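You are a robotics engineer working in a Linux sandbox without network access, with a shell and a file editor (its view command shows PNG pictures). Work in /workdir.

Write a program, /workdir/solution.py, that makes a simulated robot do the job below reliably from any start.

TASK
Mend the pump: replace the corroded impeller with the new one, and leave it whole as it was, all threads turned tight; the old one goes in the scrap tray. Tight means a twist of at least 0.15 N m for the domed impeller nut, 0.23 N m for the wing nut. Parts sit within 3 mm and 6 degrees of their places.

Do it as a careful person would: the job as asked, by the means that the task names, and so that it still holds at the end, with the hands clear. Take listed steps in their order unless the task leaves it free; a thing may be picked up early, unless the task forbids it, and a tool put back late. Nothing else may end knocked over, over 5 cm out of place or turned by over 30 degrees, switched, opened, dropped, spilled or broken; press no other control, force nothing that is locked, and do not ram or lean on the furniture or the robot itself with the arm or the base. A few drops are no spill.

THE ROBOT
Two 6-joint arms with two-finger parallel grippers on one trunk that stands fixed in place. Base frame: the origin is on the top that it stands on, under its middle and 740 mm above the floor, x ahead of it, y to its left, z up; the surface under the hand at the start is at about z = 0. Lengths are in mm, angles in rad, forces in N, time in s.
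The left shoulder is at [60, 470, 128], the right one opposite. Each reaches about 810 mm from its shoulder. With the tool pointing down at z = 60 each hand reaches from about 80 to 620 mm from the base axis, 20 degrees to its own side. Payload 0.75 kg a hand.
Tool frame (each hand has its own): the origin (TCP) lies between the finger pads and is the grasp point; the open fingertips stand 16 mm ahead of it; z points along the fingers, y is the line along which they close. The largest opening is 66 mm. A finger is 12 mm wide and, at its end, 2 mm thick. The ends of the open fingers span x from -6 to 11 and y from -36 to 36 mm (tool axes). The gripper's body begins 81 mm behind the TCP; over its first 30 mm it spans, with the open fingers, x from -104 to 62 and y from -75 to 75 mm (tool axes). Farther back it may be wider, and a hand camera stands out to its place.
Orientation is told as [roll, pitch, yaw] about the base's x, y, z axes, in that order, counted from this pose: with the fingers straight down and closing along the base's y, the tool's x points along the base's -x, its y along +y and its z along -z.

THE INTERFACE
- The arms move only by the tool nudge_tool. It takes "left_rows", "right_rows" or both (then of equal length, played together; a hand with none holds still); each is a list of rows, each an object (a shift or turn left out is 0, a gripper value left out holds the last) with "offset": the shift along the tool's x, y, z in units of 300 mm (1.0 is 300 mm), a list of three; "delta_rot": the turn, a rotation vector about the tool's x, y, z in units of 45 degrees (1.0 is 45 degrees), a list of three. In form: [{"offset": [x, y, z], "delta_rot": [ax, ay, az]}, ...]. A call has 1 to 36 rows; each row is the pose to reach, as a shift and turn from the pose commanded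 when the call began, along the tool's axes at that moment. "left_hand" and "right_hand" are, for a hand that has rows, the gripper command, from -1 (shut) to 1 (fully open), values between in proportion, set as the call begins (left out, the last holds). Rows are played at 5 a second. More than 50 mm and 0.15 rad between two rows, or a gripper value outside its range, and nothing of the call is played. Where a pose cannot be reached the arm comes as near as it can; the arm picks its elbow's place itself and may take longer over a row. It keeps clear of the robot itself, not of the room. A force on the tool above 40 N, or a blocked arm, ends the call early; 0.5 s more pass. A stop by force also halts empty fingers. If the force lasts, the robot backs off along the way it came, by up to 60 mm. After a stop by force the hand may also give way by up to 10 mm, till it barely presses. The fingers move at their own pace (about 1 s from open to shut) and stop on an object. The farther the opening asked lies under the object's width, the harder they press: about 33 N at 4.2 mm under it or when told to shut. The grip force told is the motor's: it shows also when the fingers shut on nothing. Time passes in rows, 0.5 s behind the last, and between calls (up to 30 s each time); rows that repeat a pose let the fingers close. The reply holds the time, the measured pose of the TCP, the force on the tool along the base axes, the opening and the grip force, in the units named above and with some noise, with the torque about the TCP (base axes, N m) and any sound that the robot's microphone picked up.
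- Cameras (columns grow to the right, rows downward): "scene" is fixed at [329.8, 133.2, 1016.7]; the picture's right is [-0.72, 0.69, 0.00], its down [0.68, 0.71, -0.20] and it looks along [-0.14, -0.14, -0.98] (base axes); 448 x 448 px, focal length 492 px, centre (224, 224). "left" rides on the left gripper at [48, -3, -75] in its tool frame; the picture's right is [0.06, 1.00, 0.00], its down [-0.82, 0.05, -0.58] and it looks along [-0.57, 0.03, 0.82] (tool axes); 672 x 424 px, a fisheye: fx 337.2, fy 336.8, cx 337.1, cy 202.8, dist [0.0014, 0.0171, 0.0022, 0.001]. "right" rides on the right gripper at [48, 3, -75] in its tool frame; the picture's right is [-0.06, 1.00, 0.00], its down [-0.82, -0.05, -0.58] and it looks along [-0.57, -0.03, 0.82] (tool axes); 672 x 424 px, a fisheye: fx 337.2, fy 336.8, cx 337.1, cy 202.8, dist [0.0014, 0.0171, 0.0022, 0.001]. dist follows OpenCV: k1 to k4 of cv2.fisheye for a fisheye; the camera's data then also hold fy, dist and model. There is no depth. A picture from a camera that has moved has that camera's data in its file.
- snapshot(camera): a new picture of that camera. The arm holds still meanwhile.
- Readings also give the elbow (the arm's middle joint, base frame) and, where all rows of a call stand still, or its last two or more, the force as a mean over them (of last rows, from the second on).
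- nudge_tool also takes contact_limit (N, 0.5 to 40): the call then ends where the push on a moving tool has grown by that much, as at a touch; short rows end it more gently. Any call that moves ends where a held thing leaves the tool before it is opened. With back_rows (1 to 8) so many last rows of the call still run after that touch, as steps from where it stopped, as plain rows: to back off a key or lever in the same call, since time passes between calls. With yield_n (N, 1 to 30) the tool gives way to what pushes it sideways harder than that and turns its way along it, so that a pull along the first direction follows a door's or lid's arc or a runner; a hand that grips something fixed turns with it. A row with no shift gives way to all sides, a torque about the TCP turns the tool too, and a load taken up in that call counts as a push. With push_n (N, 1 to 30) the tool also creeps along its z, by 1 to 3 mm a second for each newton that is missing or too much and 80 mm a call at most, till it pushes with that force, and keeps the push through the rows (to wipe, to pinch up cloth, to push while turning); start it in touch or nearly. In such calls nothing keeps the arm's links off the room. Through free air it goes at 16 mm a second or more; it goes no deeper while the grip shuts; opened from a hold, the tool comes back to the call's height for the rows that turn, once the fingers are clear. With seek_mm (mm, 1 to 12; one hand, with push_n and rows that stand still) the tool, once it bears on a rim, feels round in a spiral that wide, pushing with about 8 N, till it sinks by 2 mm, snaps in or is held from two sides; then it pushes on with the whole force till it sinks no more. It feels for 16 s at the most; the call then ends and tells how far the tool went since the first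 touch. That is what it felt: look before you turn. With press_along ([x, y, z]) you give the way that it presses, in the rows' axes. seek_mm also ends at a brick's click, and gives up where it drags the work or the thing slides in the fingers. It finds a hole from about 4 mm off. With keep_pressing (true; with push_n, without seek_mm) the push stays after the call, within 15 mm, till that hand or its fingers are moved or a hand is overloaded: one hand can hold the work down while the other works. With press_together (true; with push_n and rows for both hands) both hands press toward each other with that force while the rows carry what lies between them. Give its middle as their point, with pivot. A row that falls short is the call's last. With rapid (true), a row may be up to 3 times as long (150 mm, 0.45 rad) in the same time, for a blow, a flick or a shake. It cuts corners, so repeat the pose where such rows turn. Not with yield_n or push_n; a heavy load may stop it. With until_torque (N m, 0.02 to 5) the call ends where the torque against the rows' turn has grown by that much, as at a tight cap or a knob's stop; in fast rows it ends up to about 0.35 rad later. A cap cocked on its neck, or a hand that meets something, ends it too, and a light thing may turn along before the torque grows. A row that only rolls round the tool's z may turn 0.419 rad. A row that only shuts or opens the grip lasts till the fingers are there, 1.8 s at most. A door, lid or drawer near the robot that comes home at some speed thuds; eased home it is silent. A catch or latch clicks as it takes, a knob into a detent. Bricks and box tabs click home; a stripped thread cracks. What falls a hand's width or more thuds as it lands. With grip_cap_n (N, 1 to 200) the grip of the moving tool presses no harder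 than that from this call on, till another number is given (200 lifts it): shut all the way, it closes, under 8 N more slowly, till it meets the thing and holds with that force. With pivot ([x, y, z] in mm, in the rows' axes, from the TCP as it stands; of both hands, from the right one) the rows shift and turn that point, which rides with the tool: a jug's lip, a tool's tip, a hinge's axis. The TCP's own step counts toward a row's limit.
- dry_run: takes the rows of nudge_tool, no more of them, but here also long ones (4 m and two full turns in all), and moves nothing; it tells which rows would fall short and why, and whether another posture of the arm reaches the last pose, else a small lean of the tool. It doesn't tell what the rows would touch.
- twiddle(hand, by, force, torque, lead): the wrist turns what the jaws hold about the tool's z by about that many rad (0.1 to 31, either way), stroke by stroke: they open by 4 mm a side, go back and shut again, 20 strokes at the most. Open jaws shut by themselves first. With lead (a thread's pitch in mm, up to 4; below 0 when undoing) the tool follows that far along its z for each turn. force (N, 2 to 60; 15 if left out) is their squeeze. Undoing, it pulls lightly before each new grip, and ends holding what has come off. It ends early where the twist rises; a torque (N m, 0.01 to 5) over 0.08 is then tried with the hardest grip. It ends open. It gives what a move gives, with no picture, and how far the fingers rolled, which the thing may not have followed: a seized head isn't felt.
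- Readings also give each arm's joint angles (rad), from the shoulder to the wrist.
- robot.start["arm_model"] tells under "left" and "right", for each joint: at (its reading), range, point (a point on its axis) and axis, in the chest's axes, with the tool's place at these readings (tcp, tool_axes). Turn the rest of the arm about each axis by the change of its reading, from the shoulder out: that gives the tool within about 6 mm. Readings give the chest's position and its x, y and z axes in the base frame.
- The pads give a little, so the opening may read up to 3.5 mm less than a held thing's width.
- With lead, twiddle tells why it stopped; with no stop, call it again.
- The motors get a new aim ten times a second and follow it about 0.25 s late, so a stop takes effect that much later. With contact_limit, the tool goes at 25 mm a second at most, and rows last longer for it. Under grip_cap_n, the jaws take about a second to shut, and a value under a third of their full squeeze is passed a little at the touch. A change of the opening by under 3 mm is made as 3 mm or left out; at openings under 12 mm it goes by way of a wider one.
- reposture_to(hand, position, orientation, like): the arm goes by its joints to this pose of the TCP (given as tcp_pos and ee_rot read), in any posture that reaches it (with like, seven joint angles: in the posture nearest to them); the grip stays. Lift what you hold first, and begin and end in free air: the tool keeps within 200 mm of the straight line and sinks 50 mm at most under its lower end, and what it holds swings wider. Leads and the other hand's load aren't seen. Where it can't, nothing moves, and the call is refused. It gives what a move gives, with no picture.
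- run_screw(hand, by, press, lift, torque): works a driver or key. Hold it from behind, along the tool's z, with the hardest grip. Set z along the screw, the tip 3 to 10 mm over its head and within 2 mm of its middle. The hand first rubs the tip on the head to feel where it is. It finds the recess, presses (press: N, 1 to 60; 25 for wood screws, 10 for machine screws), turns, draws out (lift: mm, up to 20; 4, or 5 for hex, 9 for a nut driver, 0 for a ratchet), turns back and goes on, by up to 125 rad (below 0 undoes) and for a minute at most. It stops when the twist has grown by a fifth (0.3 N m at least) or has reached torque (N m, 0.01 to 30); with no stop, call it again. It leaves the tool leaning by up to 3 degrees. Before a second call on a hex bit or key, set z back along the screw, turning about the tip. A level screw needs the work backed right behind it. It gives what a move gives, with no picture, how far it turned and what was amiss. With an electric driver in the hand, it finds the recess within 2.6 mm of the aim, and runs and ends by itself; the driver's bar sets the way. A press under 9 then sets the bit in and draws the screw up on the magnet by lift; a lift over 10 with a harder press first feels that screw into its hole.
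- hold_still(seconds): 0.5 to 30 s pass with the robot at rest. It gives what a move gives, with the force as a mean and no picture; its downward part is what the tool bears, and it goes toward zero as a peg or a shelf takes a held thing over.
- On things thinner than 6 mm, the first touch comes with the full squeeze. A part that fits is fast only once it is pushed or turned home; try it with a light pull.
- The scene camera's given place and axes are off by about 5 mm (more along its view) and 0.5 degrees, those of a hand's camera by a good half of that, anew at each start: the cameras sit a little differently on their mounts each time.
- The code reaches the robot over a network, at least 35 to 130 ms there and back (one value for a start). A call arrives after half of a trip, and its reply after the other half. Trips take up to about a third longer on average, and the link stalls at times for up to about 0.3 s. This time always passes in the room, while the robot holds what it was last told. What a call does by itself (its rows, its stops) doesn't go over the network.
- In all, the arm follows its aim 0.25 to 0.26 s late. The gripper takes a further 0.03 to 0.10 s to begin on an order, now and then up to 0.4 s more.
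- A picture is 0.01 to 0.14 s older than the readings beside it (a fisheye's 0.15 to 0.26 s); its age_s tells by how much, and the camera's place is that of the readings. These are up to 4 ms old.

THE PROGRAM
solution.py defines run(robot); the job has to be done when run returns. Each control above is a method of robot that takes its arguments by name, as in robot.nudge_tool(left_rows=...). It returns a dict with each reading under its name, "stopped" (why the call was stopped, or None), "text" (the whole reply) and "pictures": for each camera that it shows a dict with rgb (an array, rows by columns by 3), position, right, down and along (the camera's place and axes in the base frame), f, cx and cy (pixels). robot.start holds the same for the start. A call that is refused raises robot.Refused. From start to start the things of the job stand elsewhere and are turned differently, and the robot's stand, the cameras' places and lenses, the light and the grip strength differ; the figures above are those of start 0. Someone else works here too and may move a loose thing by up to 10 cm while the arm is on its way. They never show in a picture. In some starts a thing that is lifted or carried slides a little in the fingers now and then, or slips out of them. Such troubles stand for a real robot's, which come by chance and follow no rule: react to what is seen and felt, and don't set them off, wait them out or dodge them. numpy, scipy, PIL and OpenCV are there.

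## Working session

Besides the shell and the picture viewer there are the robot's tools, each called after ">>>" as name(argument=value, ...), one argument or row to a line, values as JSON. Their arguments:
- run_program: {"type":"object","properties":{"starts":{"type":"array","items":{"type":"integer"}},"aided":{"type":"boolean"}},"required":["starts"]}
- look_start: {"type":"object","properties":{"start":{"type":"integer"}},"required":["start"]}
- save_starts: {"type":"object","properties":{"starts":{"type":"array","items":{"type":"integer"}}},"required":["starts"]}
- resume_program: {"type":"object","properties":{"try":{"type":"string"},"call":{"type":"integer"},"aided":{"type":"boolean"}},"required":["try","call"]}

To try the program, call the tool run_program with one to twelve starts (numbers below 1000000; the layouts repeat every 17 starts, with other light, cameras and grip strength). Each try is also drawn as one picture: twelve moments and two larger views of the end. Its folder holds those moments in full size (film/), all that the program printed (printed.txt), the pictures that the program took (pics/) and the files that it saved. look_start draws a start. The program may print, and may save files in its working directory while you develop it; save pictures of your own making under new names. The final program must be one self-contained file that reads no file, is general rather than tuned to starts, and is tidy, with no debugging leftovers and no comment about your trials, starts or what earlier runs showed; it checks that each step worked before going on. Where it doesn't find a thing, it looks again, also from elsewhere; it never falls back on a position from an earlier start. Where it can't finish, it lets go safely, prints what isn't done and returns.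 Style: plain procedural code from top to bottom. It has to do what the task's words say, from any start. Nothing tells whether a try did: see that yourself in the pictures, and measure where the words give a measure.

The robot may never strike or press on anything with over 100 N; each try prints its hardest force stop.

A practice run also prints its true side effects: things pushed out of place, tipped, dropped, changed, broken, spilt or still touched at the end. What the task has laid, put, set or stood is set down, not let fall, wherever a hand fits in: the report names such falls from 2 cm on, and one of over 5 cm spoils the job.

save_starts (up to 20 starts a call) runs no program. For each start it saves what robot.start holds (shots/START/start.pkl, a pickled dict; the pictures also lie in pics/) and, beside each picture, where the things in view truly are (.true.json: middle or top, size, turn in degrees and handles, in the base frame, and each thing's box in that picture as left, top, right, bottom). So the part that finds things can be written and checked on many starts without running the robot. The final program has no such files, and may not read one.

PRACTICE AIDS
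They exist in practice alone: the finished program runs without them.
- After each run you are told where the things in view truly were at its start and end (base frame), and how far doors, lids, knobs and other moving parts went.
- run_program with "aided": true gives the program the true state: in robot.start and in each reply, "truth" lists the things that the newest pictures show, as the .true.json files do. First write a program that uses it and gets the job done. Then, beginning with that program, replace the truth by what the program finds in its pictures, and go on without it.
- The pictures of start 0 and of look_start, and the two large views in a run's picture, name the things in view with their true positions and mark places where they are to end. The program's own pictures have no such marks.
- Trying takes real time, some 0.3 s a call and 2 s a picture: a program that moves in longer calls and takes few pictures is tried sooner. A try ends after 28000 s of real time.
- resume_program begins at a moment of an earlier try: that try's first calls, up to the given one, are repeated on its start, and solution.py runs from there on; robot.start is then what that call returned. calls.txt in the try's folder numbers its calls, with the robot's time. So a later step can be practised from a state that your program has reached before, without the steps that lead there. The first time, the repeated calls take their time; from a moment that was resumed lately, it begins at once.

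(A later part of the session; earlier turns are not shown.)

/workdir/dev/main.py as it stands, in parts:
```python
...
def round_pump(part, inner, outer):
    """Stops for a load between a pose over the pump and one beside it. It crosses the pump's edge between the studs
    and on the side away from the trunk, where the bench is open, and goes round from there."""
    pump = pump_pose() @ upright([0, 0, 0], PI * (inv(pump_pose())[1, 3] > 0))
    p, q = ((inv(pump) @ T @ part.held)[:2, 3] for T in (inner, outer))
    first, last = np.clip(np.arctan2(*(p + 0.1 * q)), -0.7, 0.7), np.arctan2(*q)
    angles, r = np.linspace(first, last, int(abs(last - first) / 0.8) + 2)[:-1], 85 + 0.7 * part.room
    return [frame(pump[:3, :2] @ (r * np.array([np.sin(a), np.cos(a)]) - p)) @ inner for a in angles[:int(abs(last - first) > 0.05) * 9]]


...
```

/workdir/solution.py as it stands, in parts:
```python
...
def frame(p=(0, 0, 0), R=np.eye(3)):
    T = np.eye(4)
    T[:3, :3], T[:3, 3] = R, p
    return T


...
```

```bash
cd /workdir/dev; sed -n 800,1200p main.py
```

```text
    travel(part.hand, raised(T, above) @ inv(held))
    pic = look(part.hand)
    if norm(gap(held, part.held)[3:]) > 0.3:
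        raise Mishap(f'the {part.name} has slid in the fingers')
    return pic


def set_down(part, T):
    """Stand the held part at T, by touch, and see that it stands there."""
    hand = part.hand
    hover(part, T, 14)
    move(hand, raised(T, 4) @ inv(part.held), 6)
    press(hand, 4.5)
    if abs(where(part)[2, 3] - T[2, 3]) > 6:
        raise Mishap('it does not come to stand')
    release(part)
    if not see_loose(look(hand), part, wide=T[2, 2] < 0.995):
        hunt(part)


def put_aside(part, hands):
    """Set the held part down on a free piece of bench that these hands can reach."""
    T = target_now(part, free_spot(part, hands))
    if T is None:
        raise Failed(f'the {part.name} cannot be set down')
    bare, taken = shows(hover(part, T, 60), 'bare', bulk((*T[:2, 3], part.room - 12, 0)))
    if bare < 0.7 and len(taken) > 8:
        S.clutter = np.vstack([S.clutter, taken + [0, 0, 40]])
        raise Mishap('its place on the bench is taken')
    set_down(part, T)


def plan_aside(part, hand, rough):
    """The plan by which this hand can take the part to a free piece of bench."""
    try:
        return plan(part, hand, free_spot(part, {hand, S.main}), rough)
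    except Failed:
        return None, np.inf


def fetch(part, spot, hands=HANDS):
    """Get the part into one of these hands so that it can be brought to the spot or, with none, to its seat,
    by way of the bench if need be; gives its pose there."""
    for _ in range(6):
        if part.hand:
            target = target_now(part, spot) if part.hand in hands else None
            if target is not None:
                return target
            put_aside(part, {part.hand, S.main})
        if part.lost:
            hunt(part)
        if part.mounted and part.threaded:
            unscrew(part)
            continue
        ways = [(hand, *plan(part, hand, spot)) for hand in hands]
        for rough in (False, True)[:1 + part.threaded]:
            if not any(hold for _, hold, _ in ways):
                ways = [(hand, *plan_aside(part, hand, rough)) for hand in HANDS]
        hand, hold, _ = min(ways, key=lambda way: way[2] + (way[0] != S.main))
        if hold is None:
            raise Failed(f'no hand can get at the {part.name}')
        hold.cost += 2
        take(part, hand, hold)
        hold.cost -= 2
    raise Failed(f'the {part.name} cannot be brought to its place')


def line_up(part, goal, z):
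    """Bring the held part over its seat, its foot at the height z; goal(z) gives the tool's pose by what is known so far."""
    hand, seen = part.hand, False
    if part is S.casing:
        aside = (shoulder(hand) - pump_pose()[:3, 3]) * [1, 1, 0]
        travel(hand, frame(135 * aside / norm(aside)) @ goal(z + 18))
        seen = see_pump(look(hand))
    for above in (12, 3):
        travel(hand, goal(z + above))
        seen = see_pump(look(hand)) or seen
        if askew(part, part.held):
            raise Mishap(f'the {part.name} has slid in the fingers')
    if not seen:
        raise Mishap('the pump cannot be made out')
    move(hand, goal(z), 4)
    trim(hand, goal(z), 2.5, part.held[:3, 3])


# ---------------------------------------------------------------- threads

def nut_pose(part, yaw):
    return downward(apply(where(part), [0, 0, part.pinch + PAD]), yaw)


def see_wings(pic, part, turns):
    """Find which way a wing nut on its stud is turned, of about these turns from how it was thought to be."""
    fit = fit_near(pic, part.shape, [swung(where(part), a) for a in turns], 12, [1.5, 1.5, 2, 0.015, 0.015, 0.1])
    if fit.score < 0.35:
        raise Mishap('its wings cannot be made out')
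    part.turn = heading(fit.pose) - heading(seat(part))
    return heading(fit.pose)


def sweep(part, wings=None):
    """The lower yaw of a half turn over a nut that the wrist can make, as near along its wings as may be."""
    hand, points = S.main, obstacles(pump=False)
    ways = [(yaw, 0) for yaw in np.arange(24) * PI / 12] if wings is None else [
        (wings + k * PI + off, off) for k in (0, 1) for off in np.arange(-4, 5) * 0.06]
    options = []
    for low, off in ways:
        wound = abs(wrap(S.arms[hand].q[5] - spin(hand) * (low + PI / 2 - heading(tool(hand)))))
        room = min(clearance(downward(apply(seat(part), [0, 0, 19]), low + a), part.opening, points) for a in np.linspace(0, PI, 7))
        options.append((100 * (wound + PI / 2 > 2.95) + 0.01 * (30 - room) ** 2 + 3 * abs(off) + 0.3 * wound, low))
    return min(options)[1]


def regrip(part, low, angle):
    """Open, roll to this angle of the sweep, centre the hand on the nut if it has strayed, and shut."""
    hand = S.main
    roll(hand, wrap(heading(tool(hand)) - low - PI / 2) + PI / 2 - angle, wait=3, opening=part.opening)
    goal = nut_pose(part, low + angle)
    if norm(apply(tool(hand), [0, 0, PAD]) - apply(goal, [0, 0, PAD])) > 1.5:
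        trim(hand, goal, 1.0)
    shut_on(hand, part.width, over=8)


def lag(part, low):
    """How far a wing nut's wings have strayed from the ends of the sweep."""
    return 0.0 if part is S.dome else np.clip(wrap(heading(where(part)) - low, PI), -0.1, 0.1)


def stroke(part, angle, step=0.39, **options):
    """Turn the gripped nut along its thread; gives the twist felt at the end."""
    before = heading(tool(S.main))
    reply = roll(S.main, angle, PITCH, step, **options)
    if reply[S.main + '_width'] < 10:
        raise Mishap('the fingers slid off the nut')
    part.left -= angle
    part.turn += heading(tool(S.main)) - before
    return reply[S.main + '_torque'][2] * np.sign(angle)


def comes_away(hand):
    """Pull lightly: whether the gripped nut follows."""
    free = urge(hand, tool(hand), 3)
    if not free:
        relax(hand)
    return free


def unscrew(part):
    """Take a nut off its thread; it ends in the hand."""
    hand, winged = S.main, part is not S.dome
    travel(hand, raised(nut_pose(part, bearing(hand, seat(part)[:3, 3]) + 0.6), 45), part.opening)
    pic = look(hand)
    see_pump(pic)
    low = sweep(part, see_wings(pic, part, np.arange(0, PI, 0.18)) if winged else None)
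    travel(hand, raised(nut_pose(part, low), 28))
    if not see_pump(look(hand)):
        raise Mishap('the pump cannot be made out')
    move(hand, nut_pose(part, low), 7)
    trim(hand, nut_pose(part, low), 1.0)
    if winged:
        shut_on(hand, part.width)
        stroke(part, -1.2, 0.12)
        angle = wrap(see_wings(look(hand), part, np.arange(-5, 2) * 0.14) - low - 1, PI) + 1
        regrip(part, low, np.clip(angle, 0, 1.5))
        stroke(part, np.clip(angle, 0, 1.5) - PI)
        part.left -= 1.2 - angle
    else:
        for tries in range(10):
            regrip(part, low, 0)
            if stroke(part, -0.36) < 0.13 and tries:
                break
            part.left -= 0.2
    while part.left < THREAD + 8 * PI:
        regrip(part, low, 0)
        stroke(part, lag(part, low) - PI)
        if part.left > THREAD - 1 and comes_away(hand):
            move(hand, raised(tool(hand), 10), 3, free=False)
            return take_over(part, hand, tool(hand) @ inv(grasp(part.pinch, 0, heading(tool(hand)) - heading(where(part)))))
    raise Failed(f'the {part.name} does not come off')


def run_down(part, low, step, rise):
    """Turn a nut in, in these steps near its seat, until the twist has risen by so much; gives the twist of the free thread."""
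    idle, angle = [], 0.0
    while part.left > -3 * PI:
        if angle < 0.05:
            regrip(part, low, PI)
            angle = PI + lag(part, low)
        turn = min(angle, max(part.left - 0.5, step))
        twist_felt = stroke(part, turn, until_torque=0.35) if turn > step else stroke(part, turn, step)
        angle -= turn
        if len(idle) > 2 and twist_felt > np.median(idle) + rise:
            if part.left > 2 * PI:
                raise Mishap('it binds before its seat')
            return np.median(idle)
        if turn > step:
            idle.append(twist_felt)
    raise Mishap('it does not come to bear')


def tighten_dome(part, low, idle):
    """The round nut slips in the fingers, so it gets their full twist in short strokes, each from a new grip."""
    firm = 0
    for tries in range(10):
        regrip(part, low, 1.0)
        firm += stroke(part, 0.36) > idle + 0.16
        if firm >= 3 and tries >= 3:
            return
    if not firm:
        print('The domed nut slips in the fingers and may not be tight enough.')


# ---------------------------------------------------------------- the job

def lay_aside(part):
    if part.lost:
        hunt(part)
    if part.mounted or part.hand or not in_the_open(part, part.T):
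        fetch(part, free_spot(part, [S.main]), [S.main])
        put_aside(part, [S.main])


def scrap(part):
    """Set the part down in the tray, and see that the tray's floor lies all round it."""
    floor = lambda: np.array([*S.tray.T[:2, 3], 4])
    if S.tray.lost:
        hunt(S.tray)
    T = fetch(part, floor())
    hand = part.hand
    if shows(hover(part, T, 110), 'red', bulk((*floor()[:2], 45, 0)))[0] < 0.6:
        hunt(S.tray)
        T = fetch(part, floor())
    set_down(part, T)
    if shows(look(hand), 'red', arc(middle(part), 35, 4, 40)[:, :3])[0] < 0.6:
        hunt(S.tray)
        if (np.abs(apply(inv(S.tray.T), middle(part))[:2]) > [55, 45]).any():
            raise Mishap('it has missed the tray')


def push_on(part):
    """Slide the impeller over its key, or the casing over its studs, down to the seat."""
    fetch(part, None)
    hand = part.hand
    for x, y, turn in ((0, 0, 0), (0, 0, 0), (0.7, 0, 0.06), (-0.7, 0, -0.06), (0, 0.7, -0.12), (0, -0.7, 0.12)):
        offset = upright([x, y, 0], turn if part is S.new else 0.1 * turn)
        goal = lambda z: at_height(seat(part), z) @ offset @ inv(part.held)
        line_up(part, goal, STUD_TOP + 4)
        if part is S.new:
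            move(hand, goal(129), 4)
            trim(hand, goal(129), 2.5, part.held[:3, 3])
        press(hand, 7)
        look(hand)
        if where(part)[2, 3] < part.seat[2] + 4.5:
            break
        move(hand, at_height(tool(hand), goal(STUD_TOP + 10)[2, 3]), 4, free=False)
    else:
        put_aside(part, {hand, S.main})
        part.lost = True
        raise Mishap('it does not go down to its seat')
    release(part)
    if not back_on_pump(look(hand), part):
        part.lost = True
        raise Mishap('it does not sit on its seat')


def screw_on(part):
    """Start a nut on its thread, run it down and tighten it."""
    hand = S.main
    fetch(part, None, [hand])
    low = sweep(part)
    for x, y in ((0, 0), (0, 0), (0.8, 0), (-0.8, 0), (0, 0.8), (0, -0.8)):
        goal = lambda z: downward([*seat(part)[:2, 3], z], low + PI) @ frame([x, y, 0] - part.held[:3, 3])
        line_up(part, goal, STUD_TOP + 4)
        press(hand, 5)
        roll(hand, PI, PITCH, 0.2)
        relax(hand)
        if not comes_away(hand):
            break
        move(hand, raised(tool(hand), 14), 4, free=False)
    else:
        put_aside(part, [hand])
        part.lost = True
        raise Mishap('it does not catch the thread')
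    part.turn = heading(where(part)) - heading(seat(part))
    part.hand, part.mounted, part.left = None, True, THREAD - PI
    if part is S.dome:
        tighten_dome(part, low, run_down(part, low, 0.4, 0.12))
    else:
        run_down(part, low, 0.12, 0.36)
    part.left = 0.0
    relax(hand, 4, opening=part.opening)
    move(hand, raised(tool(hand), 32), 10)
    if not back_on_pump(look(hand), part):
        raise Mishap('it does not sit on its seat')
    part.left = 0.0


def back_off():
    """After a mishap: open the empty hands and rise clear."""
    for hand in HANDS:
        if tool(hand)[2, 3] < level(load(hand)) - 5:
            if not load(hand):
                relax(hand, 4, opening=max(41, S.now[hand + '_width'] + 12))
            move(hand, raised(tool(hand), min(50, level(load(hand)) - tool(hand)[2, 3])), 6, free=False)


def persist(step, *arguments):
    """Do a step, over again after each mishap."""
    for tries in range(8):
        try:
            if tries:
                back_off()
            return step(*arguments)
        except (Mishap, ValueError, S.robot.Refused) as mishap:
            print(f'Mishap: {mishap}.')
    raise Failed('it went wrong too often')


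def clear_away():
    """Set down whatever is still held and take both hands out of the way."""
    for hand in HANDS:
        if load(hand):
            put_aside(load(hand), [hand])
    back_off()
    for hand in HANDS:
        travel(hand, home(hand))


def run(robot):
    wake(robot)
    list_things()
    steps = [('find the pump, the new impeller and the scrap tray', survey)]
    steps += [(f'take the {part.name} off', lay_aside, part) for part in (*S.wings, S.casing, S.dome)]
    steps += [('put the corroded impeller in the scrap tray', scrap, S.old), ('fit the new impeller', push_on, S.new),
              ('screw the domed nut on', screw_on, S.dome), ('put the casing back', push_on, S.casing)]
    steps += [('screw a wing nut on', screw_on, nut) for nut in S.wings] + [('take the hands clear', clear_away)]
    try:
        while steps:
            persist(*steps[0][1:])
            steps.pop(0)
        print('The pump is mended.')
    except Exception as trouble:
        print(f'Stopped: {trouble}. Not done: ' + '; '.join(step[0] for step in steps[:-1]) + '.')
        try:
            persist(clear_away)
        except Exception:
            print('The hands could not be taken clear.')
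```

```bash
cd /workdir/dev; sed -n 1,340p core.py
```

```text
"""Mend the pump: swap the corroded impeller for the new one and close the pump again."""
from types import SimpleNamespace

import cv2
import numpy as np
from numpy.linalg import inv, norm
from scipy.spatial import ConvexHull, cKDTree
from scipy.spatial.transform import Rotation

PI = np.pi
HANDS = ('left', 'right')
DOWN = np.diag([-1.0, 1.0, -1.0])
O = (0, 0)
JOINTS = [0, 1, 3, 4, 5, 6]
FRICTION = np.array([4.2, 8.0, 8.0, 3.0, 2.5, 4.0]) * 1e-3
S = SimpleNamespace()


class Failed(Exception):
    """A step that could not be done."""


class Mishap(Exception):
    """Something went wrong that another try may mend."""


# ---------------------------------------------------------------- poses

def rot(v):
    return cv2.Rodrigues(np.array(v, float))[0]


def rotvec(R):
    return Rotation.from_matrix(R).as_rotvec()


def frame(p=(0, 0, 0), R=np.eye(3)):
    T = np.eye(4)
    T[:3, :3], T[:3, 3] = R, p
    return T


def upright(p, yaw=0.0):
    return frame(p, rot([0, 0, yaw]))


def downward(p, yaw=0.0):
    return frame(p, rot([0, 0, yaw]) @ DOWN)


def apply(T, P):
    return np.asarray(P, float) @ T[:3, :3].T + T[:3, 3]


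def squared(M):
    u, _, v = np.linalg.svd(M)
    return u @ v


def twist(x, c=np.zeros(3)):
    """Shift x[:3] and turn x[3:] about the point c."""
    R = rot(x[3:])
    return frame(c - R @ c + x[:3], R)


def untwist(T, c=np.zeros(3)):
    return np.r_[apply(T, c) - c, rotvec(T[:3, :3])]


def gap(T, goal):
    """The shift and turn from T to the goal, in the base's axes."""
    return np.r_[goal[:3, 3] - T[:3, 3], rotvec(goal[:3, :3] @ T[:3, :3].T)]


def wrap(a, period=2 * PI):
    return (a + period / 2) % period - period / 2


def heading(T):
    """Yaw of a frame, upright or downward, taken from its y axis."""
    return np.arctan2(-T[0, 1], T[1, 1])


def lean(T):
    return np.arccos(np.clip(T[2, 2], -1, 1))


def raised(T, dz):
    return frame([0, 0, dz]) @ T


def backed(T, d):
    return T @ frame([0, 0, -d])


def at_height(T, z):
    return raised(T, z - T[2, 3])


def swung(T, yaw):
    """The pose turned about the vertical through its origin."""
    return frame(T[:3, 3], rot([0, 0, yaw]) @ T[:3, :3])


# ---------------------------------------------------------------- shapes
# An outline is an array of points with their tangents; a solid is a set of bounding planes.

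def arc(c, r, z, n, a0=0.0, a1=2 * PI):
    a = a0 + (a1 - a0) * (np.arange(n) + 0.5) / n
    return np.c_[c[0] + r * np.cos(a), c[1] + r * np.sin(a), np.full(n, z), -np.sin(a), np.cos(a), np.zeros(n)]


def line(a, b, n):
    a, b = np.array(a, float), np.array(b, float)
    return np.c_[a + np.outer((np.arange(n) + 0.5) / n, b - a), np.tile((b - a) / norm(b - a), (n, 1))]


def chain(points, n):
    return np.vstack([line(a, b, n) for a, b in zip(points, points[1:])])


def loop(xy, z, n):
    return np.vstack([line([*xy[i - 1], z], [*xy[i], z], n) for i in range(len(xy))])


def corners(x0, x1, y0, y1):
    return np.array([[x0, y0], [x1, y0], [x1, y1], [x0, y1]], float)


def lozenge(z, big=43.2, small=11.2):
    b = np.arccos((big - small) / STUD)
    c, s = np.cos(b), np.sin(b)
    half = np.vstack([arc((STUD, 0), small, z, 10, -b, b), line([STUD + small * c, small * s, z], [big * c, big * s, z], 20),
                      arc((0, 0), big, z, 22, b, PI - b), line([-big * c, big * s, z], [-STUD - small * c, small * s, z], 20)])
    return np.vstack([half, half * [-1, -1, 1, -1, -1, 1]])


def solid(P, grow=-0.5):
    planes = np.unique(np.round(ConvexHull(np.array(P, float)).equations, 4), axis=0)
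    planes[:, 3] -= grow
    return planes


def prism(xy, z0, z1, grow=-0.5):
    return solid([[p[0], p[1], z] for p in xy for z in (z0, z1)], grow)


def drum(c, r, z0, z1, grow=-0.5):
    return prism(arc(c, r, 0, 20), z0, z1, grow)


def moved_edges(T, M):
    return np.c_[apply(T, M[:, :3]), M[:, 3:] @ T[:3, :3].T]


def repeated(M, n):
    """An outline n times round the z axis."""
    return np.vstack([moved_edges(upright([0, 0, 0], 2 * PI * k / n), M) for k in range(n)])


def moved_solids(T, solids):
    back = inv(T)
    return [planes @ back for planes in solids]


def hidden(P, eye, solids):
    """Which of the points P a solid hides from the eye."""
    out = np.zeros(len(P), bool)
    for planes in solids:
        a, b = P @ planes[:, :3].T + planes[:, 3], eye @ planes[:, :3].T + planes[:, 3]
        t = a / np.where(a == b, 1e-9, a - b)
        enter = np.where((a > 0) & (b <= 0), t, 0).max(1)
        leave = np.where((a <= 0) & (b > 0), t, 1).min(1)
        out |= (enter < leave) & ~((a > 0) & (b > 0)).any(1)
    return out


def shape(edges, solids=(), posts=(), middle=(0, 0, 0)):
    """A thing's edges, what of it blocks the view, and its round posts (x, y, radius, foot, top)."""
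    return SimpleNamespace(edges=np.vstack(edges), solids=list(solids), posts=list(posts), middle=np.array(middle, float))


def joined(*placed):
    """Several shapes, each with its pose, as one."""
    return shape([moved_edges(T, s.edges) for s, T in placed],
                 [p for s, T in placed for p in moved_solids(T, s.solids)],
                 [(*apply(T, [x, y, 0])[:2], r, z0 + T[2, 3], z1 + T[2, 3]) for s, T in placed for x, y, r, z0, z1 in s.posts],
                 apply(placed[0][1], placed[0][0].middle))


def finger_edges(width):
    out = []
    for s in (-1, 1):
        y = s * width / 2
        out += [line([8.3, y, 16.3], [-1.25, y, 16.3], 14)[1:-1], line([-1.25, y, 16.3], [-19.67, y + s * 5.12, -35], 30),
                line([8.5, y + s * 2.03, 16.3], [15.77, y + s * 17.99, -20], 24)]
    return shape(out)


def finger_solids(width, grow=1.0):
    front = [(8.5, 0, 16.3), (-1.3, 0, 16.3), (8.5, 2, 16.3), (-1.3, 2, 16.3), (-24, 6, -47), (-24, 29, -47), (21, 29, -47), (21, 6, -47)]
    root = [(x, d, z) for x, z in ((-24, -47), (21, -47), (30, -55), (30, -81), (-24, -81)) for d in (6, 33)]
    return [solid([(x, s * (width / 2 + d), z) for x, d, z in part], grow) for s in (-1, 1) for part in (front, root)]


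# ---------------------------------------------------------------- pictures

def project(pic, P):
    """Pixels of points given in the camera's axes."""
    P = np.atleast_2d(P)
    if pic.dist is None:
        return P[:, :2] / np.maximum(P[:, 2:], 1e-3) * pic.f + pic.centre
    r = np.hypot(P[:, 0], P[:, 1]) + 1e-9
    a = np.arctan2(r, P[:, 2])
    return P[:, :2] * (a * np.polyval(pic.dist, a * a) / r)[:, None] * pic.f + pic.centre


def sight(pic, uv):
    """Unit rays of pixels, in the camera's axes."""
    m = (np.atleast_2d(uv) - pic.centre) / pic.f
    if pic.dist is None:
        return np.c_[m, np.ones(len(m))] / np.sqrt(1 + (m * m).sum(1))[:, None]
    a = r = norm(m, axis=1) + 1e-9
    for _ in range(8):
        a = r / np.polyval(pic.dist, a * a)
    return np.c_[m * (np.sin(a) / r)[:, None], np.cos(a)]


def on_level(pic, uv, z):
    """Where the rays of pixels meet the height z."""
    d = sight(pic, uv) @ pic.pose[:3, :3].T
    return pic.pose[:3, 3] + d * ((z - pic.pose[2, 3]) / np.minimum(d[:, 2], -1e-3))[:, None]


def in_picture(pic, uv, margin=3):
    return ((uv > margin) & (uv < np.array(pic.rgb.shape[1::-1]) - 1 - margin)).all(1)


def picture(raw, hand=None):
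    pic = SimpleNamespace(rgb=np.asarray(raw['rgb']), hand=hand, centre=np.array([raw['cx'], raw['cy']]),
                          blocks=[], grain=None, tints=None)
    pic.f = np.array([raw['f'], raw.get('fy', raw['f'])])
    pic.dist = np.r_[np.array(raw['dist'])[::-1], 1.0] if 'dist' in raw else None
    pic.pose = pic.told = frame(raw['position'], squared(np.array([raw['right'], raw['down'], raw['along']]).T))
    pic.tones = cv2.GaussianBlur(16 * np.sqrt(pic.rgb.astype(np.float32) + 4), (0, 0), 0.7)
    if hand:
        pic.q, pic.width = S.arms[hand].q, S.now[hand + '_width']
        place_camera(pic)
    return pic


def place_camera(pic):
    """Give a hand's picture its camera pose by the present calibration."""
    pic.pose = camera_pose(pic, S.x)
    pic.mount = mount(pic.hand, S.x)
    pic.tool = pic.pose @ inv(pic.mount)
    pic.blocks = moved_solids(inv(pic.mount), finger_solids(pic.width))


def snapshot(camera):
    raw = S.robot.snapshot(camera=camera)['pictures'][camera]
    return picture(raw, camera if camera in HANDS else None)


def outline(eye, thing):
    """A thing's edges, with the flanks of its round posts as the eye sees them."""
    parts = [thing.edges]
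    for x, y, r, z0, z1 in thing.posts:
        d = eye[:2] - [x, y]
        if norm(d) > 1.3 * r:
            for a in np.arctan2(d[1], d[0]) + np.array([-1, 1]) * np.arccos(r / norm(d)):
                p = [x + r * np.cos(a), y + r * np.sin(a)]
                parts.append(line([*p, z0], [*p, z1], 8))
    return np.vstack(parts)


def in_view(pic, T, thing):
    """The outline of a thing at T (in the camera's axes) that this picture can show."""
    eye = inv(T)[:3, 3]
    M = outline(eye, thing)
    uv, _, stretch = drawn(pic, T, M)
    M = M[in_picture(pic, uv) & (stretch * norm(M[:, :3] - eye, axis=1) > 0.25 * pic.f[0])]
    return M[~hidden(M[:, :3], eye, thing.solids + moved_solids(inv(T), pic.blocks))]


def drawn(pic, T, M):
    """Pixels, normals and pixels per millimetre of an outline."""
    P = apply(T, M[:, :3])
    uv = project(pic, P)
    t = (project(pic, P + 0.1 * M[:, 3:] @ T[:3, :3].T) - uv) * 10
    stretch = norm(t, axis=1) + 1e-9
    return uv, np.c_[-t[:, 1], t[:, 0]] / stretch[:, None], stretch


def nearest_edges(pic, uv, n, sigma):
    """Distance along each normal to the likeliest edge, and a weight for it."""
    reach = int(2.5 * sigma + 2)
    s = np.arange(-reach, reach + 0.1, 0.5)
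    cut = 0
    for side in (-1.5, 0, 1.5):
        q = (uv[:, None] + s[None, :, None] * n[:, None] + side * (n[:, ::-1] * [1, -1])[:, None]).astype(np.float32)
        cut = cut + cv2.remap(pic.tones, q[..., 0], q[..., 1], cv2.INTER_LINEAR, borderMode=cv2.BORDER_REPLICATE) / 3
    s, m = s[2:-2], norm(cut[:, 4:] - cut[:, :-4], axis=2) / 2
    mid = m[:, 1:-1]
    merit = np.where((mid >= m[:, :-2]) & (mid > m[:, 2:]) & (mid > 2.5), np.sqrt(mid) * np.exp(-0.5 * (s[1:-1] / sigma) ** 2), 0)
    i, j = np.arange(len(uv)), merit.argmax(1) + 1
    a, b, c = m[i, j - 1], m[i, j], m[i, j + 1]
    weight = np.where(merit.max(1) > 0, np.minimum(b / 12, 1), 0)
    return np.where(weight > 0, s[j] + 0.25 * (a - c) / np.minimum(a - 2 * b + c, -1e-6), 0), weight


def refine(pic, T, thing, spread, sigmas=(3, 2, 1.5, 1, 1, 1), about=None):
    """Fit the pose T (in the camera's axes) of a thing to the picture's edges; spread is its doubt about the pose `about`."""
    c = thing.middle
    prior = inv(np.diag(np.square(spread)) if np.ndim(spread) == 1 else spread)
    back = inv(T if about is None else about)
    steps = np.diag([1e-2] * 3 + [1e-4] * 3)
    for sigma in sigmas:
        M = in_view(pic, T, thing)
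        if len(M) < 12:
            return SimpleNamespace(T=T, score=0.0, count=0, merit=0.0)
        uv, n, _ = drawn(pic, T, M)
        off, weight = nearest_edges(pic, uv, n, sigma)
        J = np.array([((project(pic, apply(T @ twist(e, c), M[:, :3])) - uv) * n).sum(1) / e.sum() for e in steps]).T
        x0, x = untwist(back @ T, c), np.zeros(6)
        for _ in range(5):
            w = 0.5 * weight / (1 + ((off - J @ x) / (0.5 * sigma)) ** 2) / sigma ** 2
            info = J.T @ (J * w[:, None])
            x = np.linalg.solve(info + prior, J.T @ (w * off) - prior @ x0)
        T = T @ twist(x, c)
    score = np.mean(np.sqrt(weight) * np.exp(-0.5 * ((off - J @ x) / 0.7) ** 2))
    return SimpleNamespace(T=T, score=score, count=len(M), merit=(score - 0.25) * len(M), info=info, edges=M)


def best_shifts(pic, T, thing, reach, keep=1):
    """Slide a thing's outline over the picture: the best matches, each as (merit, pose)."""
    if pic.grain is None:
        gx, gy = (cv2.Sobel(pic.tones, cv2.CV_32F, *d) / 8 for d in ((1, 0), (0, 1)))
        a, b, c = (gx * gx).sum(2), (gx * gy).sum(2), (gy * gy).sum(2)
        pic.grain = cv2.GaussianBlur(np.dstack([a - c, 2 * b]) / (a + c + 30)[..., None], (0, 0), 1.2)
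```

```bash
cd /workdir/dev; sed -n 340,700p core.py; cat build.sh dbg.py lg.sh
```

```text
        pic.grain = cv2.GaussianBlur(np.dstack([a - c, 2 * b]) / (a + c + 30)[..., None], (0, 0), 1.2)
    M = in_view(pic, T, thing)
    if len(M) < 12:
        return []
    uv, n, _ = drawn(pic, T, M[::1 + len(M) // 200])
    grain = cv2.copyMakeBorder(pic.grain, reach, reach, reach, reach, cv2.BORDER_CONSTANT)
    size = 2 * reach + 1
    merit = np.zeros((size, size), np.float32)
    for (u, v), (a, b) in zip(np.round(uv).astype(int), n):
        merit += grain[v:v + size, u:u + size] @ np.float32([a * a - b * b, 2 * a * b]) / len(uv)
    out, middle = [], apply(T, thing.middle)
    for _ in range(keep):
        v, u = np.unravel_index(merit.argmax(), merit.shape)
        ray = sight(pic, project(pic, middle) + [u - reach, v - reach])[0]
        out.append((merit[v, u] * np.sqrt(len(M)), frame(ray * norm(middle) - middle) @ T))
        merit[max(v - 4, 0):v + 5, max(u - 4, 0):u + 5] = -1
    return out


def search(pic, guesses, thing, reach, spread, tries=4):
    """The best fit of a thing near any of the guessed poses (in the camera's axes)."""
    found = sorted((m for T in guesses for m in best_shifts(pic, T, thing, reach, 2)), key=lambda m: -m[0])
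    fits = [refine(pic, T, thing, spread, (4, 3, 2, 1.5, 1, 1, 1)) for _, T in found[:tries]]
    return max(fits, key=lambda f: f.merit, default=SimpleNamespace(T=guesses[0], score=0.0, count=0, merit=0.0))


# ---------------------------------------------------------------- the arms
# S.x holds, for each arm, six joint offsets, two sags and six errors of the camera's mount; then the pump's x, y and yaw.

def forward(hand, q):
    """The tool's pose at these joint angles, and its Jacobian."""
    arm = S.arms[hand]
    T, axes = S.chest, []
    for axis, point, turn in zip(arm.axes, arm.points, q - arm.at):
        axes.append((T[:3, :3] @ axis, apply(T, point)))
        T = T @ twist(np.r_[0, 0, 0, axis * turn], point)
    T = T @ arm.tool
    a, p = np.array(axes).transpose(1, 0, 2)
    return T, np.hstack([np.cross(a, T[:3, 3] - p), a]).T


def read_joints(hand):
    """Joint angles from the pose reading, which is finer than the joints' own."""
    goal = read_pose(hand)
    q = np.array(S.now[hand + '_joint angles'])[JOINTS]
    weights = np.array([1, 1, 1, 100, 100, 100])
    for _ in range(3):
        T, J = forward(hand, q)
        J = J * weights[:, None]
        q = q + np.linalg.solve(J.T @ J + 100 * np.eye(6), J.T @ (gap(T, goal) * weights))
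    return q


def read_pose(hand):
    return frame(S.now[hand + '_tcp_pos'], Rotation.from_euler('xyz', S.now[hand + '_ee_rot']).as_matrix() @ DOWN)


def true_pose(hand, q, x):
    """The tool's pose and Jacobian at these readings, with the joints' offsets and sag."""
    own = x[14 * HANDS.index(hand):]
    q = q + own[:6]
    lever = forward(hand, q)[1][2, 1:3] / 400
    return forward(hand, q + np.r_[0, own[6:8] * lever, 0, 0, 0])


def mount(hand, x):
    return twist(x[14 * HANDS.index(hand) + 8:][:6], S.arms[hand].mount[:3, 3]) @ S.arms[hand].mount


def camera_pose(pic, x):
    read = pic.told @ inv(S.arms[pic.hand].mount)
    return true_pose(pic.hand, pic.q, x)[0] @ inv(forward(pic.hand, pic.q)[0]) @ read @ mount(pic.hand, x)


def tool(hand):
    return true_pose(hand, S.arms[hand].q, S.x)[0]


def pump_pose(x=None):
    x = S.x if x is None else x
    return upright([x[28], x[29], 0], x[30])


def foresee(expect, c):
    """How the pose expect(x) changes with the calibration, as twists about c."""
    T = expect(S.x)
    back = inv(T)
    steps = np.diag(np.where(np.diag(S.P) > 0.1, 1e-2, 1e-4))
    return T, np.array([untwist(back @ expect(S.x + e), c) / e.sum() for e in steps]).T


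def learn(expect, fit, c, slack):
    """Take a fitted pose into the calibration (an iterated Kalman step)."""
    noise = inv(fit.info + np.diag([1e-3] * 3 + [1.0] * 3)) + np.diag(np.square(slack))
    before = S.x
    for _ in range(2):
        T, H = foresee(expect, c)
        gain = S.P @ H.T @ inv(H @ S.P @ H.T + noise)
        S.x = before + gain @ (untwist(inv(T) @ fit.T, c) + H @ (S.x - before))
    S.P = S.P - gain @ H @ S.P


def solve_arm(hand, goal, q):
    """The readings at which the tool truly stands at the goal, going on from q; None if that leads too near a joint's limit."""
    low, high = S.arms[hand].limits.T
    low, high = np.minimum(low + [0.04, 0.04, 0.17, 0.04, 0.04, 0.04], q - 0.001), np.maximum(high - 0.04, q + 0.001)
    for _ in range(25):
        T, J = true_pose(hand, q, S.x)
        miss = gap(T, goal)
        if norm(miss[:3]) < 0.02 and norm(miss[3:]) < 1e-4:
            return q if ((q > low) & (q < high)).all() else None
        step = np.linalg.lstsq(J, miss, rcond=None)[0]
        q = q + step * min(1, 0.4 / np.abs(step).max())
    return None


def call(control, **arguments):
    reply = getattr(S.robot, control)(**arguments)
    S.now.update(reply)
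    for hand in HANDS:
        S.arms[hand].q = read_joints(hand)
    return reply


def as_row(T):
    return {'offset': (T[:3, 3] / 300).tolist(), 'delta_rot': (rotvec(T[:3, :3]) / (PI / 4)).tolist()}


def nudge(hand, rows, opening=None, **options):
    if opening is not None:
        options[hand + '_hand'] = float(np.clip(opening / 33 - 1, -1, 1))
    reply = call('nudge_tool', **{hand + '_rows': rows}, **options)
    stopped = reply['stopped'] or next((key for key in reply if 'out of reach' in key), None)
    if stopped:
        lose_aim(hand)
    part = load(hand)
    if part and reply[hand + '_width'] < 6:
        part.T, part.hand, part.lost = where(part), None, True
        raise Mishap(f'the {part.name} slipped out of the fingers')
    if stopped:
        raise Mishap(stopped)
    return reply


def send(hand, aims, **options):
    """Command these joint angles in turn, with rows put in where a step would be too long."""
    arm = S.arms[hand]
    steps = [arm.aim]
    for aim in aims:
        step = gap(forward(hand, steps[-1])[0], forward(hand, aim)[0])
        steps += list(np.linspace(steps[-1], aim, int(max(norm(step[:3]) / 45, norm(step[3:]) / 0.14)) + 2)[1:])
    for i in range(1, len(steps), 36):
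        back = inv(forward(hand, arm.aim)[0])
        reply = nudge(hand, [as_row(back @ forward(hand, aim)[0]) for aim in steps[i:i + 36]], **options)
        arm.aim = steps[i:i + 36][-1]
    return reply


def play(hand, path, free=True, **options):
    """Lead the joints through a path, each commanded ahead by its droop and friction, and learn these from where they end."""
    arm = S.arms[hand]
    start, last, aims, side = arm.q, arm.q, [arm.aim], np.zeros(6)
    for point in path:
        going = np.abs(point - last) > 0.0007
        side, last = np.where(going, np.sign(point - last), side), np.where(going, point, last)
        aims.append(np.where(going, point + arm.lead[:, 0] + side * arm.lead[:, 1], aims[-1]))
    reply = send(hand, aims[1:], **options)
    if free and norm(forward(hand, arm.q)[1][:3] @ (arm.aim - arm.q - arm.lead[:, 0])) > 25:
        if norm(reply[hand + '_wrist_force']) < 10:
            lose_aim(hand)
        raise Mishap(f'the {hand} hand does not get where it is sent')
    arm.doubt[:, 0, 0] += 3e-4 ** 2 + (0.008 * np.abs(arm.q - start)[:5].max()) ** 2
    for j in np.flatnonzero(side) if free else []:
        H = np.array([1, side[j]])
        gain = arm.doubt[j] @ H / (H @ arm.doubt[j] @ H + 1.3e-3 ** 2)
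        arm.lead[j] += gain * (arm.aim[j] - arm.q[j] - H @ arm.lead[j])
        arm.doubt[j] -= np.outer(gain, H @ arm.doubt[j])
    arm.lead[:, 1] = np.clip(arm.lead[:, 1], 0.3 * FRICTION, 1.8 * FRICTION)
    return reply


def relax(hand, rows=1, **options):
    """Command the pose that the hand has, so that it presses on nothing."""
    arm = S.arms[hand]
    return send(hand, [arm.q + arm.lead[:, 0]] * rows, **options)


def lose_aim(hand):
    """After a stop the commanded pose is known only roughly."""
    arm = S.arms[hand]
    arm.aim = arm.q + arm.lead[:, 0]
    arm.doubt[:, 0, 0] += 0.01 ** 2


def route(hand, goal, step, start=None, q=None):
    """Joint angles along the straight way to the goal, rolling whichever way the wrist allows; None if there is none."""
    start = tool(hand) if start is None else start
    q = S.arms[hand].q if q is None else q
    D = start[:3, :3].T @ goal[:3, :3]
    roll = np.arctan2(D[1, 0] - D[0, 1], D[0, 0] + D[1, 1])
    tip = rotvec(D @ rot([0, 0, -roll]))
    shift = goal[:3, 3] - start[:3, 3]
    for roll in (roll, roll - np.copysign(2 * PI, roll)):
        n = int(max(norm(shift) / step, np.hypot(norm(tip), roll) / 0.11)) + 1
        path = [q]
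        for s in np.arange(1, n + 1) / n:
            between = frame(start[:3, 3] + s * shift, start[:3, :3] @ rot(s * tip) @ rot([0, 0, s * roll]))
            path.append(solve_arm(hand, between, path[-1]))
            if path[-1] is None:
                break
        else:
            return path[1:]
    return None


def move(hand, goal, step=30.0, **options):
    """Go straight to the goal."""
    path = route(hand, goal, step)
    if path is None:
        raise Mishap(f'the {hand} arm cannot reach {goal[:3, 3].round()}')
    return play(hand, path + path[-1:] * (2 if len(path) > 1 else 1), **options)


def trim(hand, goal, deep, point=(0, 0, 15)):
    """Correct until a point of the tool is over its goal, and within `deep` of its height. The fine part falls to few joints, as each one sticks."""
    arm = S.arms[hand]
    for slack in (0, 0, 0.1, 0.2, 0.4, 0.6, 0.8):
        T, J = true_pose(hand, arm.q, S.x)
        miss, low = apply(goal, point) - apply(T, point), deep + 1.5 * slack
        if norm(miss[:2]) > 3.5 or abs(miss[2]) > 5 or norm(gap(T, goal)[3:]) > 0.03:
            move(hand, goal, 8)
        elif norm(miss[:2]) > 0.6 + slack or abs(miss[2]) > low:
            joints = [3, 4, 1][:2 + int(abs(miss[2]) > low)]
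            swing = (J[:3] + np.cross(J[3:].T, T[:3, :3] @ point).T)[:len(joints), joints]
            step = np.zeros(6)
            step[joints] = np.linalg.solve(swing.T @ swing + 100 * np.eye(len(joints)), swing.T @ miss[:len(joints)])
            play(hand, [arm.q + 0.8 * step] * 2)
        else:
            return


def spin(hand):
    """Which way the last joint turns when the tool rolls forward."""
    T, J = forward(hand, S.arms[hand].q)
    return np.sign(J[3:, 5] @ T[:3, 2])


def roll(hand, angle, pitch=0.0, step=0.39, wait=0, **options):
    """Roll the tool about its z, following a thread of this pitch; a positive angle screws in."""
    arm = S.arms[hand]
    n = int(abs(angle) / step) + 1
    lead = pitch / (2 * PI)
    rows = [{'offset': [0, 0, a * lead / 300], 'delta_rot': [0, 0, a * 4 / PI]} for a in np.arange(1, n + 1) * angle / n]
    reply = nudge(hand, [{}] * wait + rows, **options)
    goal = forward(hand, arm.aim)[0] @ upright([0, 0, angle * lead], angle)
    arm.aim = arm.aim + [0, 0, 0, 0, 0, spin(hand) * angle]
    for _ in range(2):
        T, J = forward(hand, arm.aim)
        arm.aim = arm.aim + np.linalg.solve(J, gap(T, goal))
    return reply


def wake(robot):
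    S.robot, S.now, S.arms = robot, dict(robot.start), {}
    S.chest = frame(np.round(S.now['chest position']), squared(np.array(S.now['chest axes']).T))
    for hand in HANDS:
        model = S.now['arm_model'][hand]
        axes, points, at, limits = (np.array(model[k], float)[JOINTS] for k in ('axis', 'point', 'at', 'range'))
        S.arms[hand] = SimpleNamespace(axes=axes / norm(axes, axis=1)[:, None], points=points, at=at, limits=limits,
                                       q=at, aim=at, lead=np.c_[np.zeros(6), FRICTION],
                                       doubt=np.array([np.diag([0.01, 0.3 * f]) ** 2 for f in FRICTION]),
                                       tool=frame(model['tcp'], squared(np.array(model['tool_axes']).T)),
                                       mount=inv(read_pose(hand)) @ picture(S.now['pictures'][hand]).told)
        S.arms[hand].q = S.arms[hand].aim = read_joints(hand)
    S.x, S.dice = np.zeros(31), np.random.default_rng(0)
    S.P = np.diag(np.square(2 * [0.015, 0.015, 0.02, 0.05, 0.05, 0.06, 0.01, 0.01, 2.5, 2.5, 2.5, 0.005, 0.005, 0.005] + [30, 30, 0.2]))
    S.calibrated = {hand: calibrate_mount(picture(S.now['pictures'][hand], hand)) for hand in HANDS}


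def calibrate_mount(pic):
    """Find how the camera sits on the hand from the outline of the open fingers."""
    fingers = finger_edges(pic.width)
    pic.blocks = []
    fit = search(pic, [frame([0, 0, dz]) @ inv(pic.mount) for dz in (-4, 0, 4)], fingers, 22, [3, 3, 3, 0.006, 0.006, 0.006])
    if fit.score > 0.6:
        learn(lambda x: inv(mount(pic.hand, x)), fit, fingers.middle, [0.1, 0.1, 0.1, 0.002, 0.002, 0.002])
    return fit.score > 0.6


# ---------------------------------------------------------------- the parts
# The pump's frame: origin on the bench under the shaft, x along the studs, y toward the outlet.

STUD = 58.0
BOLTS = [(a * 55, b * 50.2) for a in (-1, 1) for b in (-1, 1)]
MOTOR = shape([loop(corners(-66.5, 66.5, -61.7, 61.7), z, 24) for z in (0, 6)] + [lozenge(85)[::2]]
              + [loop(arc(c, 6.8, 0, 6, -PI / 6, 11 * PI / 6)[:, :2], 12.2, 2) for c in BOLTS],
              [prism(corners(-66.5, 66.5, -61.7, 61.7), -5, 6, -0.3), drum(O, 44, 6, 85), prism(lozenge(0)[::4], 85, 96),
               prism(corners(-19, 19, -61, -40), 28, 72)], middle=(0, 0, 125))
CASING = shape([lozenge(28.7), arc(O, 17.6, 56.5, 50), arc(O, 13.9, 56.5, 44), loop(corners(-3.1, 3.1, -43.6, -30), 29.8, 4)],
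               [prism(lozenge(0)[::4], 0, 6), prism(lozenge(0)[::4], 25.5, 28.7), drum(O, 42, 0, 28.7), drum(O, 17.6, 28, 56.5),
                prism(corners(-10, 10, 40, 66), 5, 25), drum((STUD, 0), 9, 0, 31), drum((-STUD, 0), 9, 0, 31)],
               [(0, 0, 17.6, 31, 55)], (0, 0, 40))
WING_HUB = shape([arc(O, 8.4, 10.0, 24)], [drum(O, 8.5, 0, 10), prism(corners(-17, 17, -2, 2), 4, 22)], middle=(0, 0, 10))
STUDS = [(STUD, 0), (-STUD, 0)]
FLANGE = shape([lozenge(96, 41.6, 10.8), arc(O, 41.3, 96, 80), arc(O, 35.45, 97.6, 80)] + [arc(c, 2.9, 138.1, 12) for c in STUDS],
               [drum(c, 4, 96, 137.3, -0.3) for c in STUDS], [(*c, 4, 98, 137) for c in STUDS])
SHAFT = shape([arc(O, 13.6, 107.2, 30), arc(O, 6.1, 125.7, 20), arc(O, 2.9, 137.5, 12)],
              [drum(O, 6.1, 96, 125.7, -0.3), drum(O, 4, 96, 136.7, -0.3)], [(0, 0, 6.1, 108, 124.7), (0, 0, 4, 127.7, 136.5)])
EAR = [(5.8, 10.0), (12.3, 21.9), (16.8, 20.7), (16.7, 12.3), (10.9, 4.2)]
WING_NUT = shape([arc(O, r, z, n) for r, n in ((8.3, 40), (4.2, 24)) for z in (0, 10)]
                 + [repeated(chain([(x, y, z) for x, z in EAR], 7), 2) for y in (-1.65, 1.65)]
                 + [repeated(line((x, -1.65, z), (x, 1.65, z), 3), 2) for x, z in EAR[1:4]],
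                 [drum(O, 8.3, 0, 10, -0.3)] + [solid([(s * x, y, z) for x, z in EAR for y in (-1.65, 1.65)], -0.3) for s in (-1, 1)],
                 [(0, 0, 8.3, 0, 10)], (0, 0, 10))
DOMED_NUT = shape([arc(O, 10.0, 0, 40), arc(O, 4.2, 0, 44), arc(O, 10.1, 12.8, 40), arc(O, 8.6, 16.6, 40), arc(O, 8, 19, 4)],
                  [drum(O, 10.1, 0, 12.8, -0.3), drum(O, 8.6, 12, 16.6, -0.3)], [(0, 0, 10.1, 0, 12.8)], (0, 0, 10))
VANE = np.array([(12.0, 0.25, 10.3), (16.55, 4.35, 10.3), (19.45, 11.85, 10.3), (18.05, 19.6, 10.3)])
KEYWAY = chain([(6, 3, 20.3), (8.4, 3, 20.3), (8.4, -3, 20.3), (6, -3, 20.3)], 4)
BORE = np.vstack([KEYWAY, arc(O, 6.7, 20.3, 24, 0.46, 2 * PI - 0.46)])
IMPELLER = shape([arc(O, 27.55, 3, 70), arc(O, 27.55, 0, 70), arc(O, 11.2, 20.3, 44), BORE, BORE * [1, 1, 0, 1, 1, 1]]
                 + [repeated(chain(VANE, 4) + s * np.pad(np.cross(chain(VANE, 4)[:, 3:], [0, 0, 1.2]), ((0, 0), (0, 3))), 6) for s in (-1, 1)],
                 [drum(O, 11.2, 0, 20.3, -0.3), drum(O, 27.55, 0, 3, -0.3)], [(0, 0, 11.2, 10, 20)], (0, 0, 10))
#!/bin/sh
# build.sh [dbg [experiment]]
cd /workdir
cat dev/core.py dev/main.py > dev/prog.py
if [ -n "$1" ]; then cat dev/prog.py dev/dbg.py $2 > solution.py; else cp dev/prog.py solution.py; fi


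# ---------------------------------------------------------------- debugging (never in the final program)
import pickle, sys, time, traceback
np.set_printoptions(precision=1, suppress=True, linewidth=190)
RESUME = None
D = SimpleNamespace(n=0, truth={}, step=-1, depth=0, pics=0, verbose=0, last=None)
_print = print
_log = open('log.txt', 'a', buffering=1)
def log(*a): _print(f"{D.n:4d} {S.now['t']:6.1f} " + '  ' * D.depth, *a, file=_log)
def print(*a):
    log('PRINT', *a); _print(f'[{D.n}]', *a)
    if sys.exc_info()[0] not in (None, Mishap, Failed): log(traceback.format_exc()); _print(traceback.format_exc()[-500:])
def pose_text(T): return f'{T[:3, 3]} yaw {np.degrees(heading(T)):.1f} lean {np.degrees(np.arccos(min(abs(T[2, 2]), 1))):.1f}'
def text_of(a):
    if isinstance(a, SimpleNamespace): return getattr(a, 'name', None) or (f'pic{getattr(a, "n", "")}' if hasattr(a, 'rgb') else 'ns')
    if isinstance(a, np.ndarray): return pose_text(a) if a.shape == (4, 4) else str(a)
    if isinstance(a, (list, tuple, set)): return '[' + ', '.join(map(text_of, a)) + ']' if len(a) < 4 else f'[{len(a)}]'
    if isinstance(a, float): return f'{a:.2f}'
    if isinstance(a, dict): return ''
    return getattr(a, '__name__', None) or str(a)
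def show(h):
    r = S.now
    return f"{h[0]} {pose_text(tool(h))} q6 {S.arms[h].q[5]:.2f} F {r[h+'_wrist_force']} T {r[h+'_torque']} w {r[h+'_width']} g {r[h+'_gripper_force']}"
def note_truth(reply):
    for t in reply.get('truth', []):
        if 'centre' not in t: continue
        v = (*t['centre'], t['yaw'], t.get('tilt'))
        known = D.truth.setdefault(t['name'], [])
        if v not in known[-3:]:
            known.append(v); log('      TRUTH', t['name'], v)
class Counted:
    def __init__(self, robot): self.robot, self.start, self.Refused = robot, robot.start, robot.Refused
    def __getattr__(self, name):
        def f(**a):
            r = getattr(self.robot, name)(**a); D.n += 1
            pickle.dump((D.n, name, a, {k: v for k, v in r.items() if k not in ('pictures', 'text')}), open('replies.pkl', 'ab'))
            note_truth(r)
            more = [l for l in r['text'].split('\n') if not l.startswith(('t:', 'left', 'right', 'chest', 'stops so far'))] if name != 'snapshot' else []
            if r.get('stopped') or more: log('      !!', r.get('stopped'), more)
            return r
        return f
_wake, _list_things, _persist, _snapshot, _search, _run = wake, list_things, persist, snapshot, search, run
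def wake(robot):
    if RESUME: robot.start['pictures'] = pickle.load(open('/workdir/dev/startpics.pkl', 'rb'))
    _wake(Counted(robot)); note_truth(robot.start)
def list_things():
    _list_things()
    if RESUME:
        f = open(f'/workdir/runs/{RESUME[0]}/states.pkl', 'rb')
        while True:
            n, step, st = pickle.load(f)
            if n == RESUME[1]: break
        fresh = [vars(t) for t in S.things]
        st.setdefault('dice', S.dice); vars(S).update(st); D.n, D.skip = n, RESUME[2] if len(RESUME) > 2 else step
        for t, f in zip(S.things, fresh):
            vars(t).update({k: v for k, v in f.items() if k not in ('T', 'hand', 'held', 'lost', 'left', 'mounted', 'turn') or k not in vars(t)})
def persist(step, *a):
    D.step += 1
    if RESUME and D.step < D.skip: return
    if RESUME and D.step == D.skip and 'prepare' in globals(): prepare()
    if D.step >= globals().get('LAST', 99): raise SystemExit
    pickle.dump((D.n, D.step, {k: v for k, v in vars(S).items() if k not in ('robot', 'now')}), open('states.pkl', 'ab'))
    log(f'======== step {D.step}', step.__name__, *map(text_of, a), f'cpu {time.process_time():.0f}')
    return _persist(step, *a)
def snapshot(camera):
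    pic = _snapshot(camera); pic.n = D.n
    pickle.dump({k: v for k, v in vars(pic).items() if k not in ('tones', 'grain', 'rgb', 'tints')} | dict(x=S.x.copy(), t=S.now['t']), open('pics.pkl', 'ab'))
    return pic
def search(pic, guesses, thing, reach, spread, tries=4):
    fit = _search(pic, guesses, thing, reach, spread, tries); D.last = fit
    name = next((k for k, v in globals().items() if v is thing), 'pump')
    log(f'  fit {name} pic{getattr(pic, "n", "")} score {fit.score:.2f} n {fit.count} {pose_text(pic.pose @ fit.T)} off {untwist(inv(guesses[0]) @ fit.T, thing.middle) * [1, 1, 1, 57, 57, 57] if len(guesses) == 1 else ""}')
    if fit.count: pickle.dump((getattr(pic, 'n', 0), name, fit.T, fit.edges, fit.score), open('fits.pkl', 'ab'))
    return fit
def traced(name, enter=True, after=None):
    inner = globals()[name]
    def outer(*a, **k):
        if enter: log('>', name, *map(text_of, a)); D.depth += 1
        try: r = inner(*a, **k)
        finally: D.depth -= enter
        if after: log('<' if enter else '-', name, *([] if enter else map(text_of, a)), '=>', text_of(r), after(*a))
        return r
    outer.__name__ = name
    globals()[name] = outer
for _n in ('hunt', 'inspect', 'take', 'set_down', 'put_aside', 'unscrew', 'run_down', 'tighten_dome', 'back_off', 'release', 'hover'): traced(_n)
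for _n in ('plan', 'free_spot', 'target_now', 'sweep', 'back_on_pump', 'see_loose', 'find', 'keyed_side'): traced(_n, False, lambda *a: '')
for _n in ('travel', 'press', 'comes_away'): traced(_n, False, lambda h, *a: '| ' + show(h))
traced('trim', False, lambda h, goal, w, p=(0, 0, 15): f'| miss {gap(tool(h) @ frame(p), goal @ frame(p)) * [1, 1, 1, 57, 57, 57]}')
traced('shut_on', False, lambda h, *a: show(h))
traced('stroke', False, lambda p, *a: f'left {p.left / PI:.2f}pi ' + show(S.main))
traced('line_up', True, lambda p, *a: pose_text(inv(seat(p)) @ where(p)))
def run(robot):
    try: _run(robot)
    except SystemExit: pass
    except Exception:
        log(traceback.format_exc()); _print(traceback.format_exc()[-600:])
    pickle.dump((D.n, 99, {k: v for k, v in vars(S).items() if k not in ('robot', 'now')}), open('states.pkl', 'ab'))
    _print(f"end t {S.now['t']} calls {D.n} cpu {time.process_time():.0f}")
#!/bin/sh
# lg.sh run from to [grep -v pattern]
awk -v a=$2 -v b=$3 '$1>=a && $1<=b' /workdir/runs/$1/log.txt | sed -E "s/\{'stopped.*\} \|/|/; s/  +/ /g" | grep -v "stops so far\|TRUTH \(pump\|twenty\|scrap\)\|free_spot\|${4:-zzzz}" | cut -c1-${W:-170}
```

```bash
cd /workdir/dev; python - <<'E'
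s=open('main.py').read()
old="""    angles, r = np.linspace(first, last, int(abs(last - first) / 0.8) + 2)[:-1], 85 + 0.7 * part.room
    return [frame(pump[:3, :2] @ (r * np.array([np.sin(a), np.cos(a)]) - p)) @ inner for a in angles[:int(abs(last - first) > 0.05) * 9]]
"""
new="""    angles = np.linspace(first, last, int(np.ceil(abs(last - first) / 0.8 - 0.06)), endpoint=False)
    return [frame(pump[:3, :2] @ ((85 + 0.7 * part.room) * np.array([np.sin(a), np.cos(a)]) - p)) @ inner for a in angles]
"""
assert old in s
open('main.py','w').write(s.replace(old,new))
E
./build.sh dbg; python -c "import ast;ast.parse(open('/workdir/solution.py').read())"
```

```text
(no output)
```

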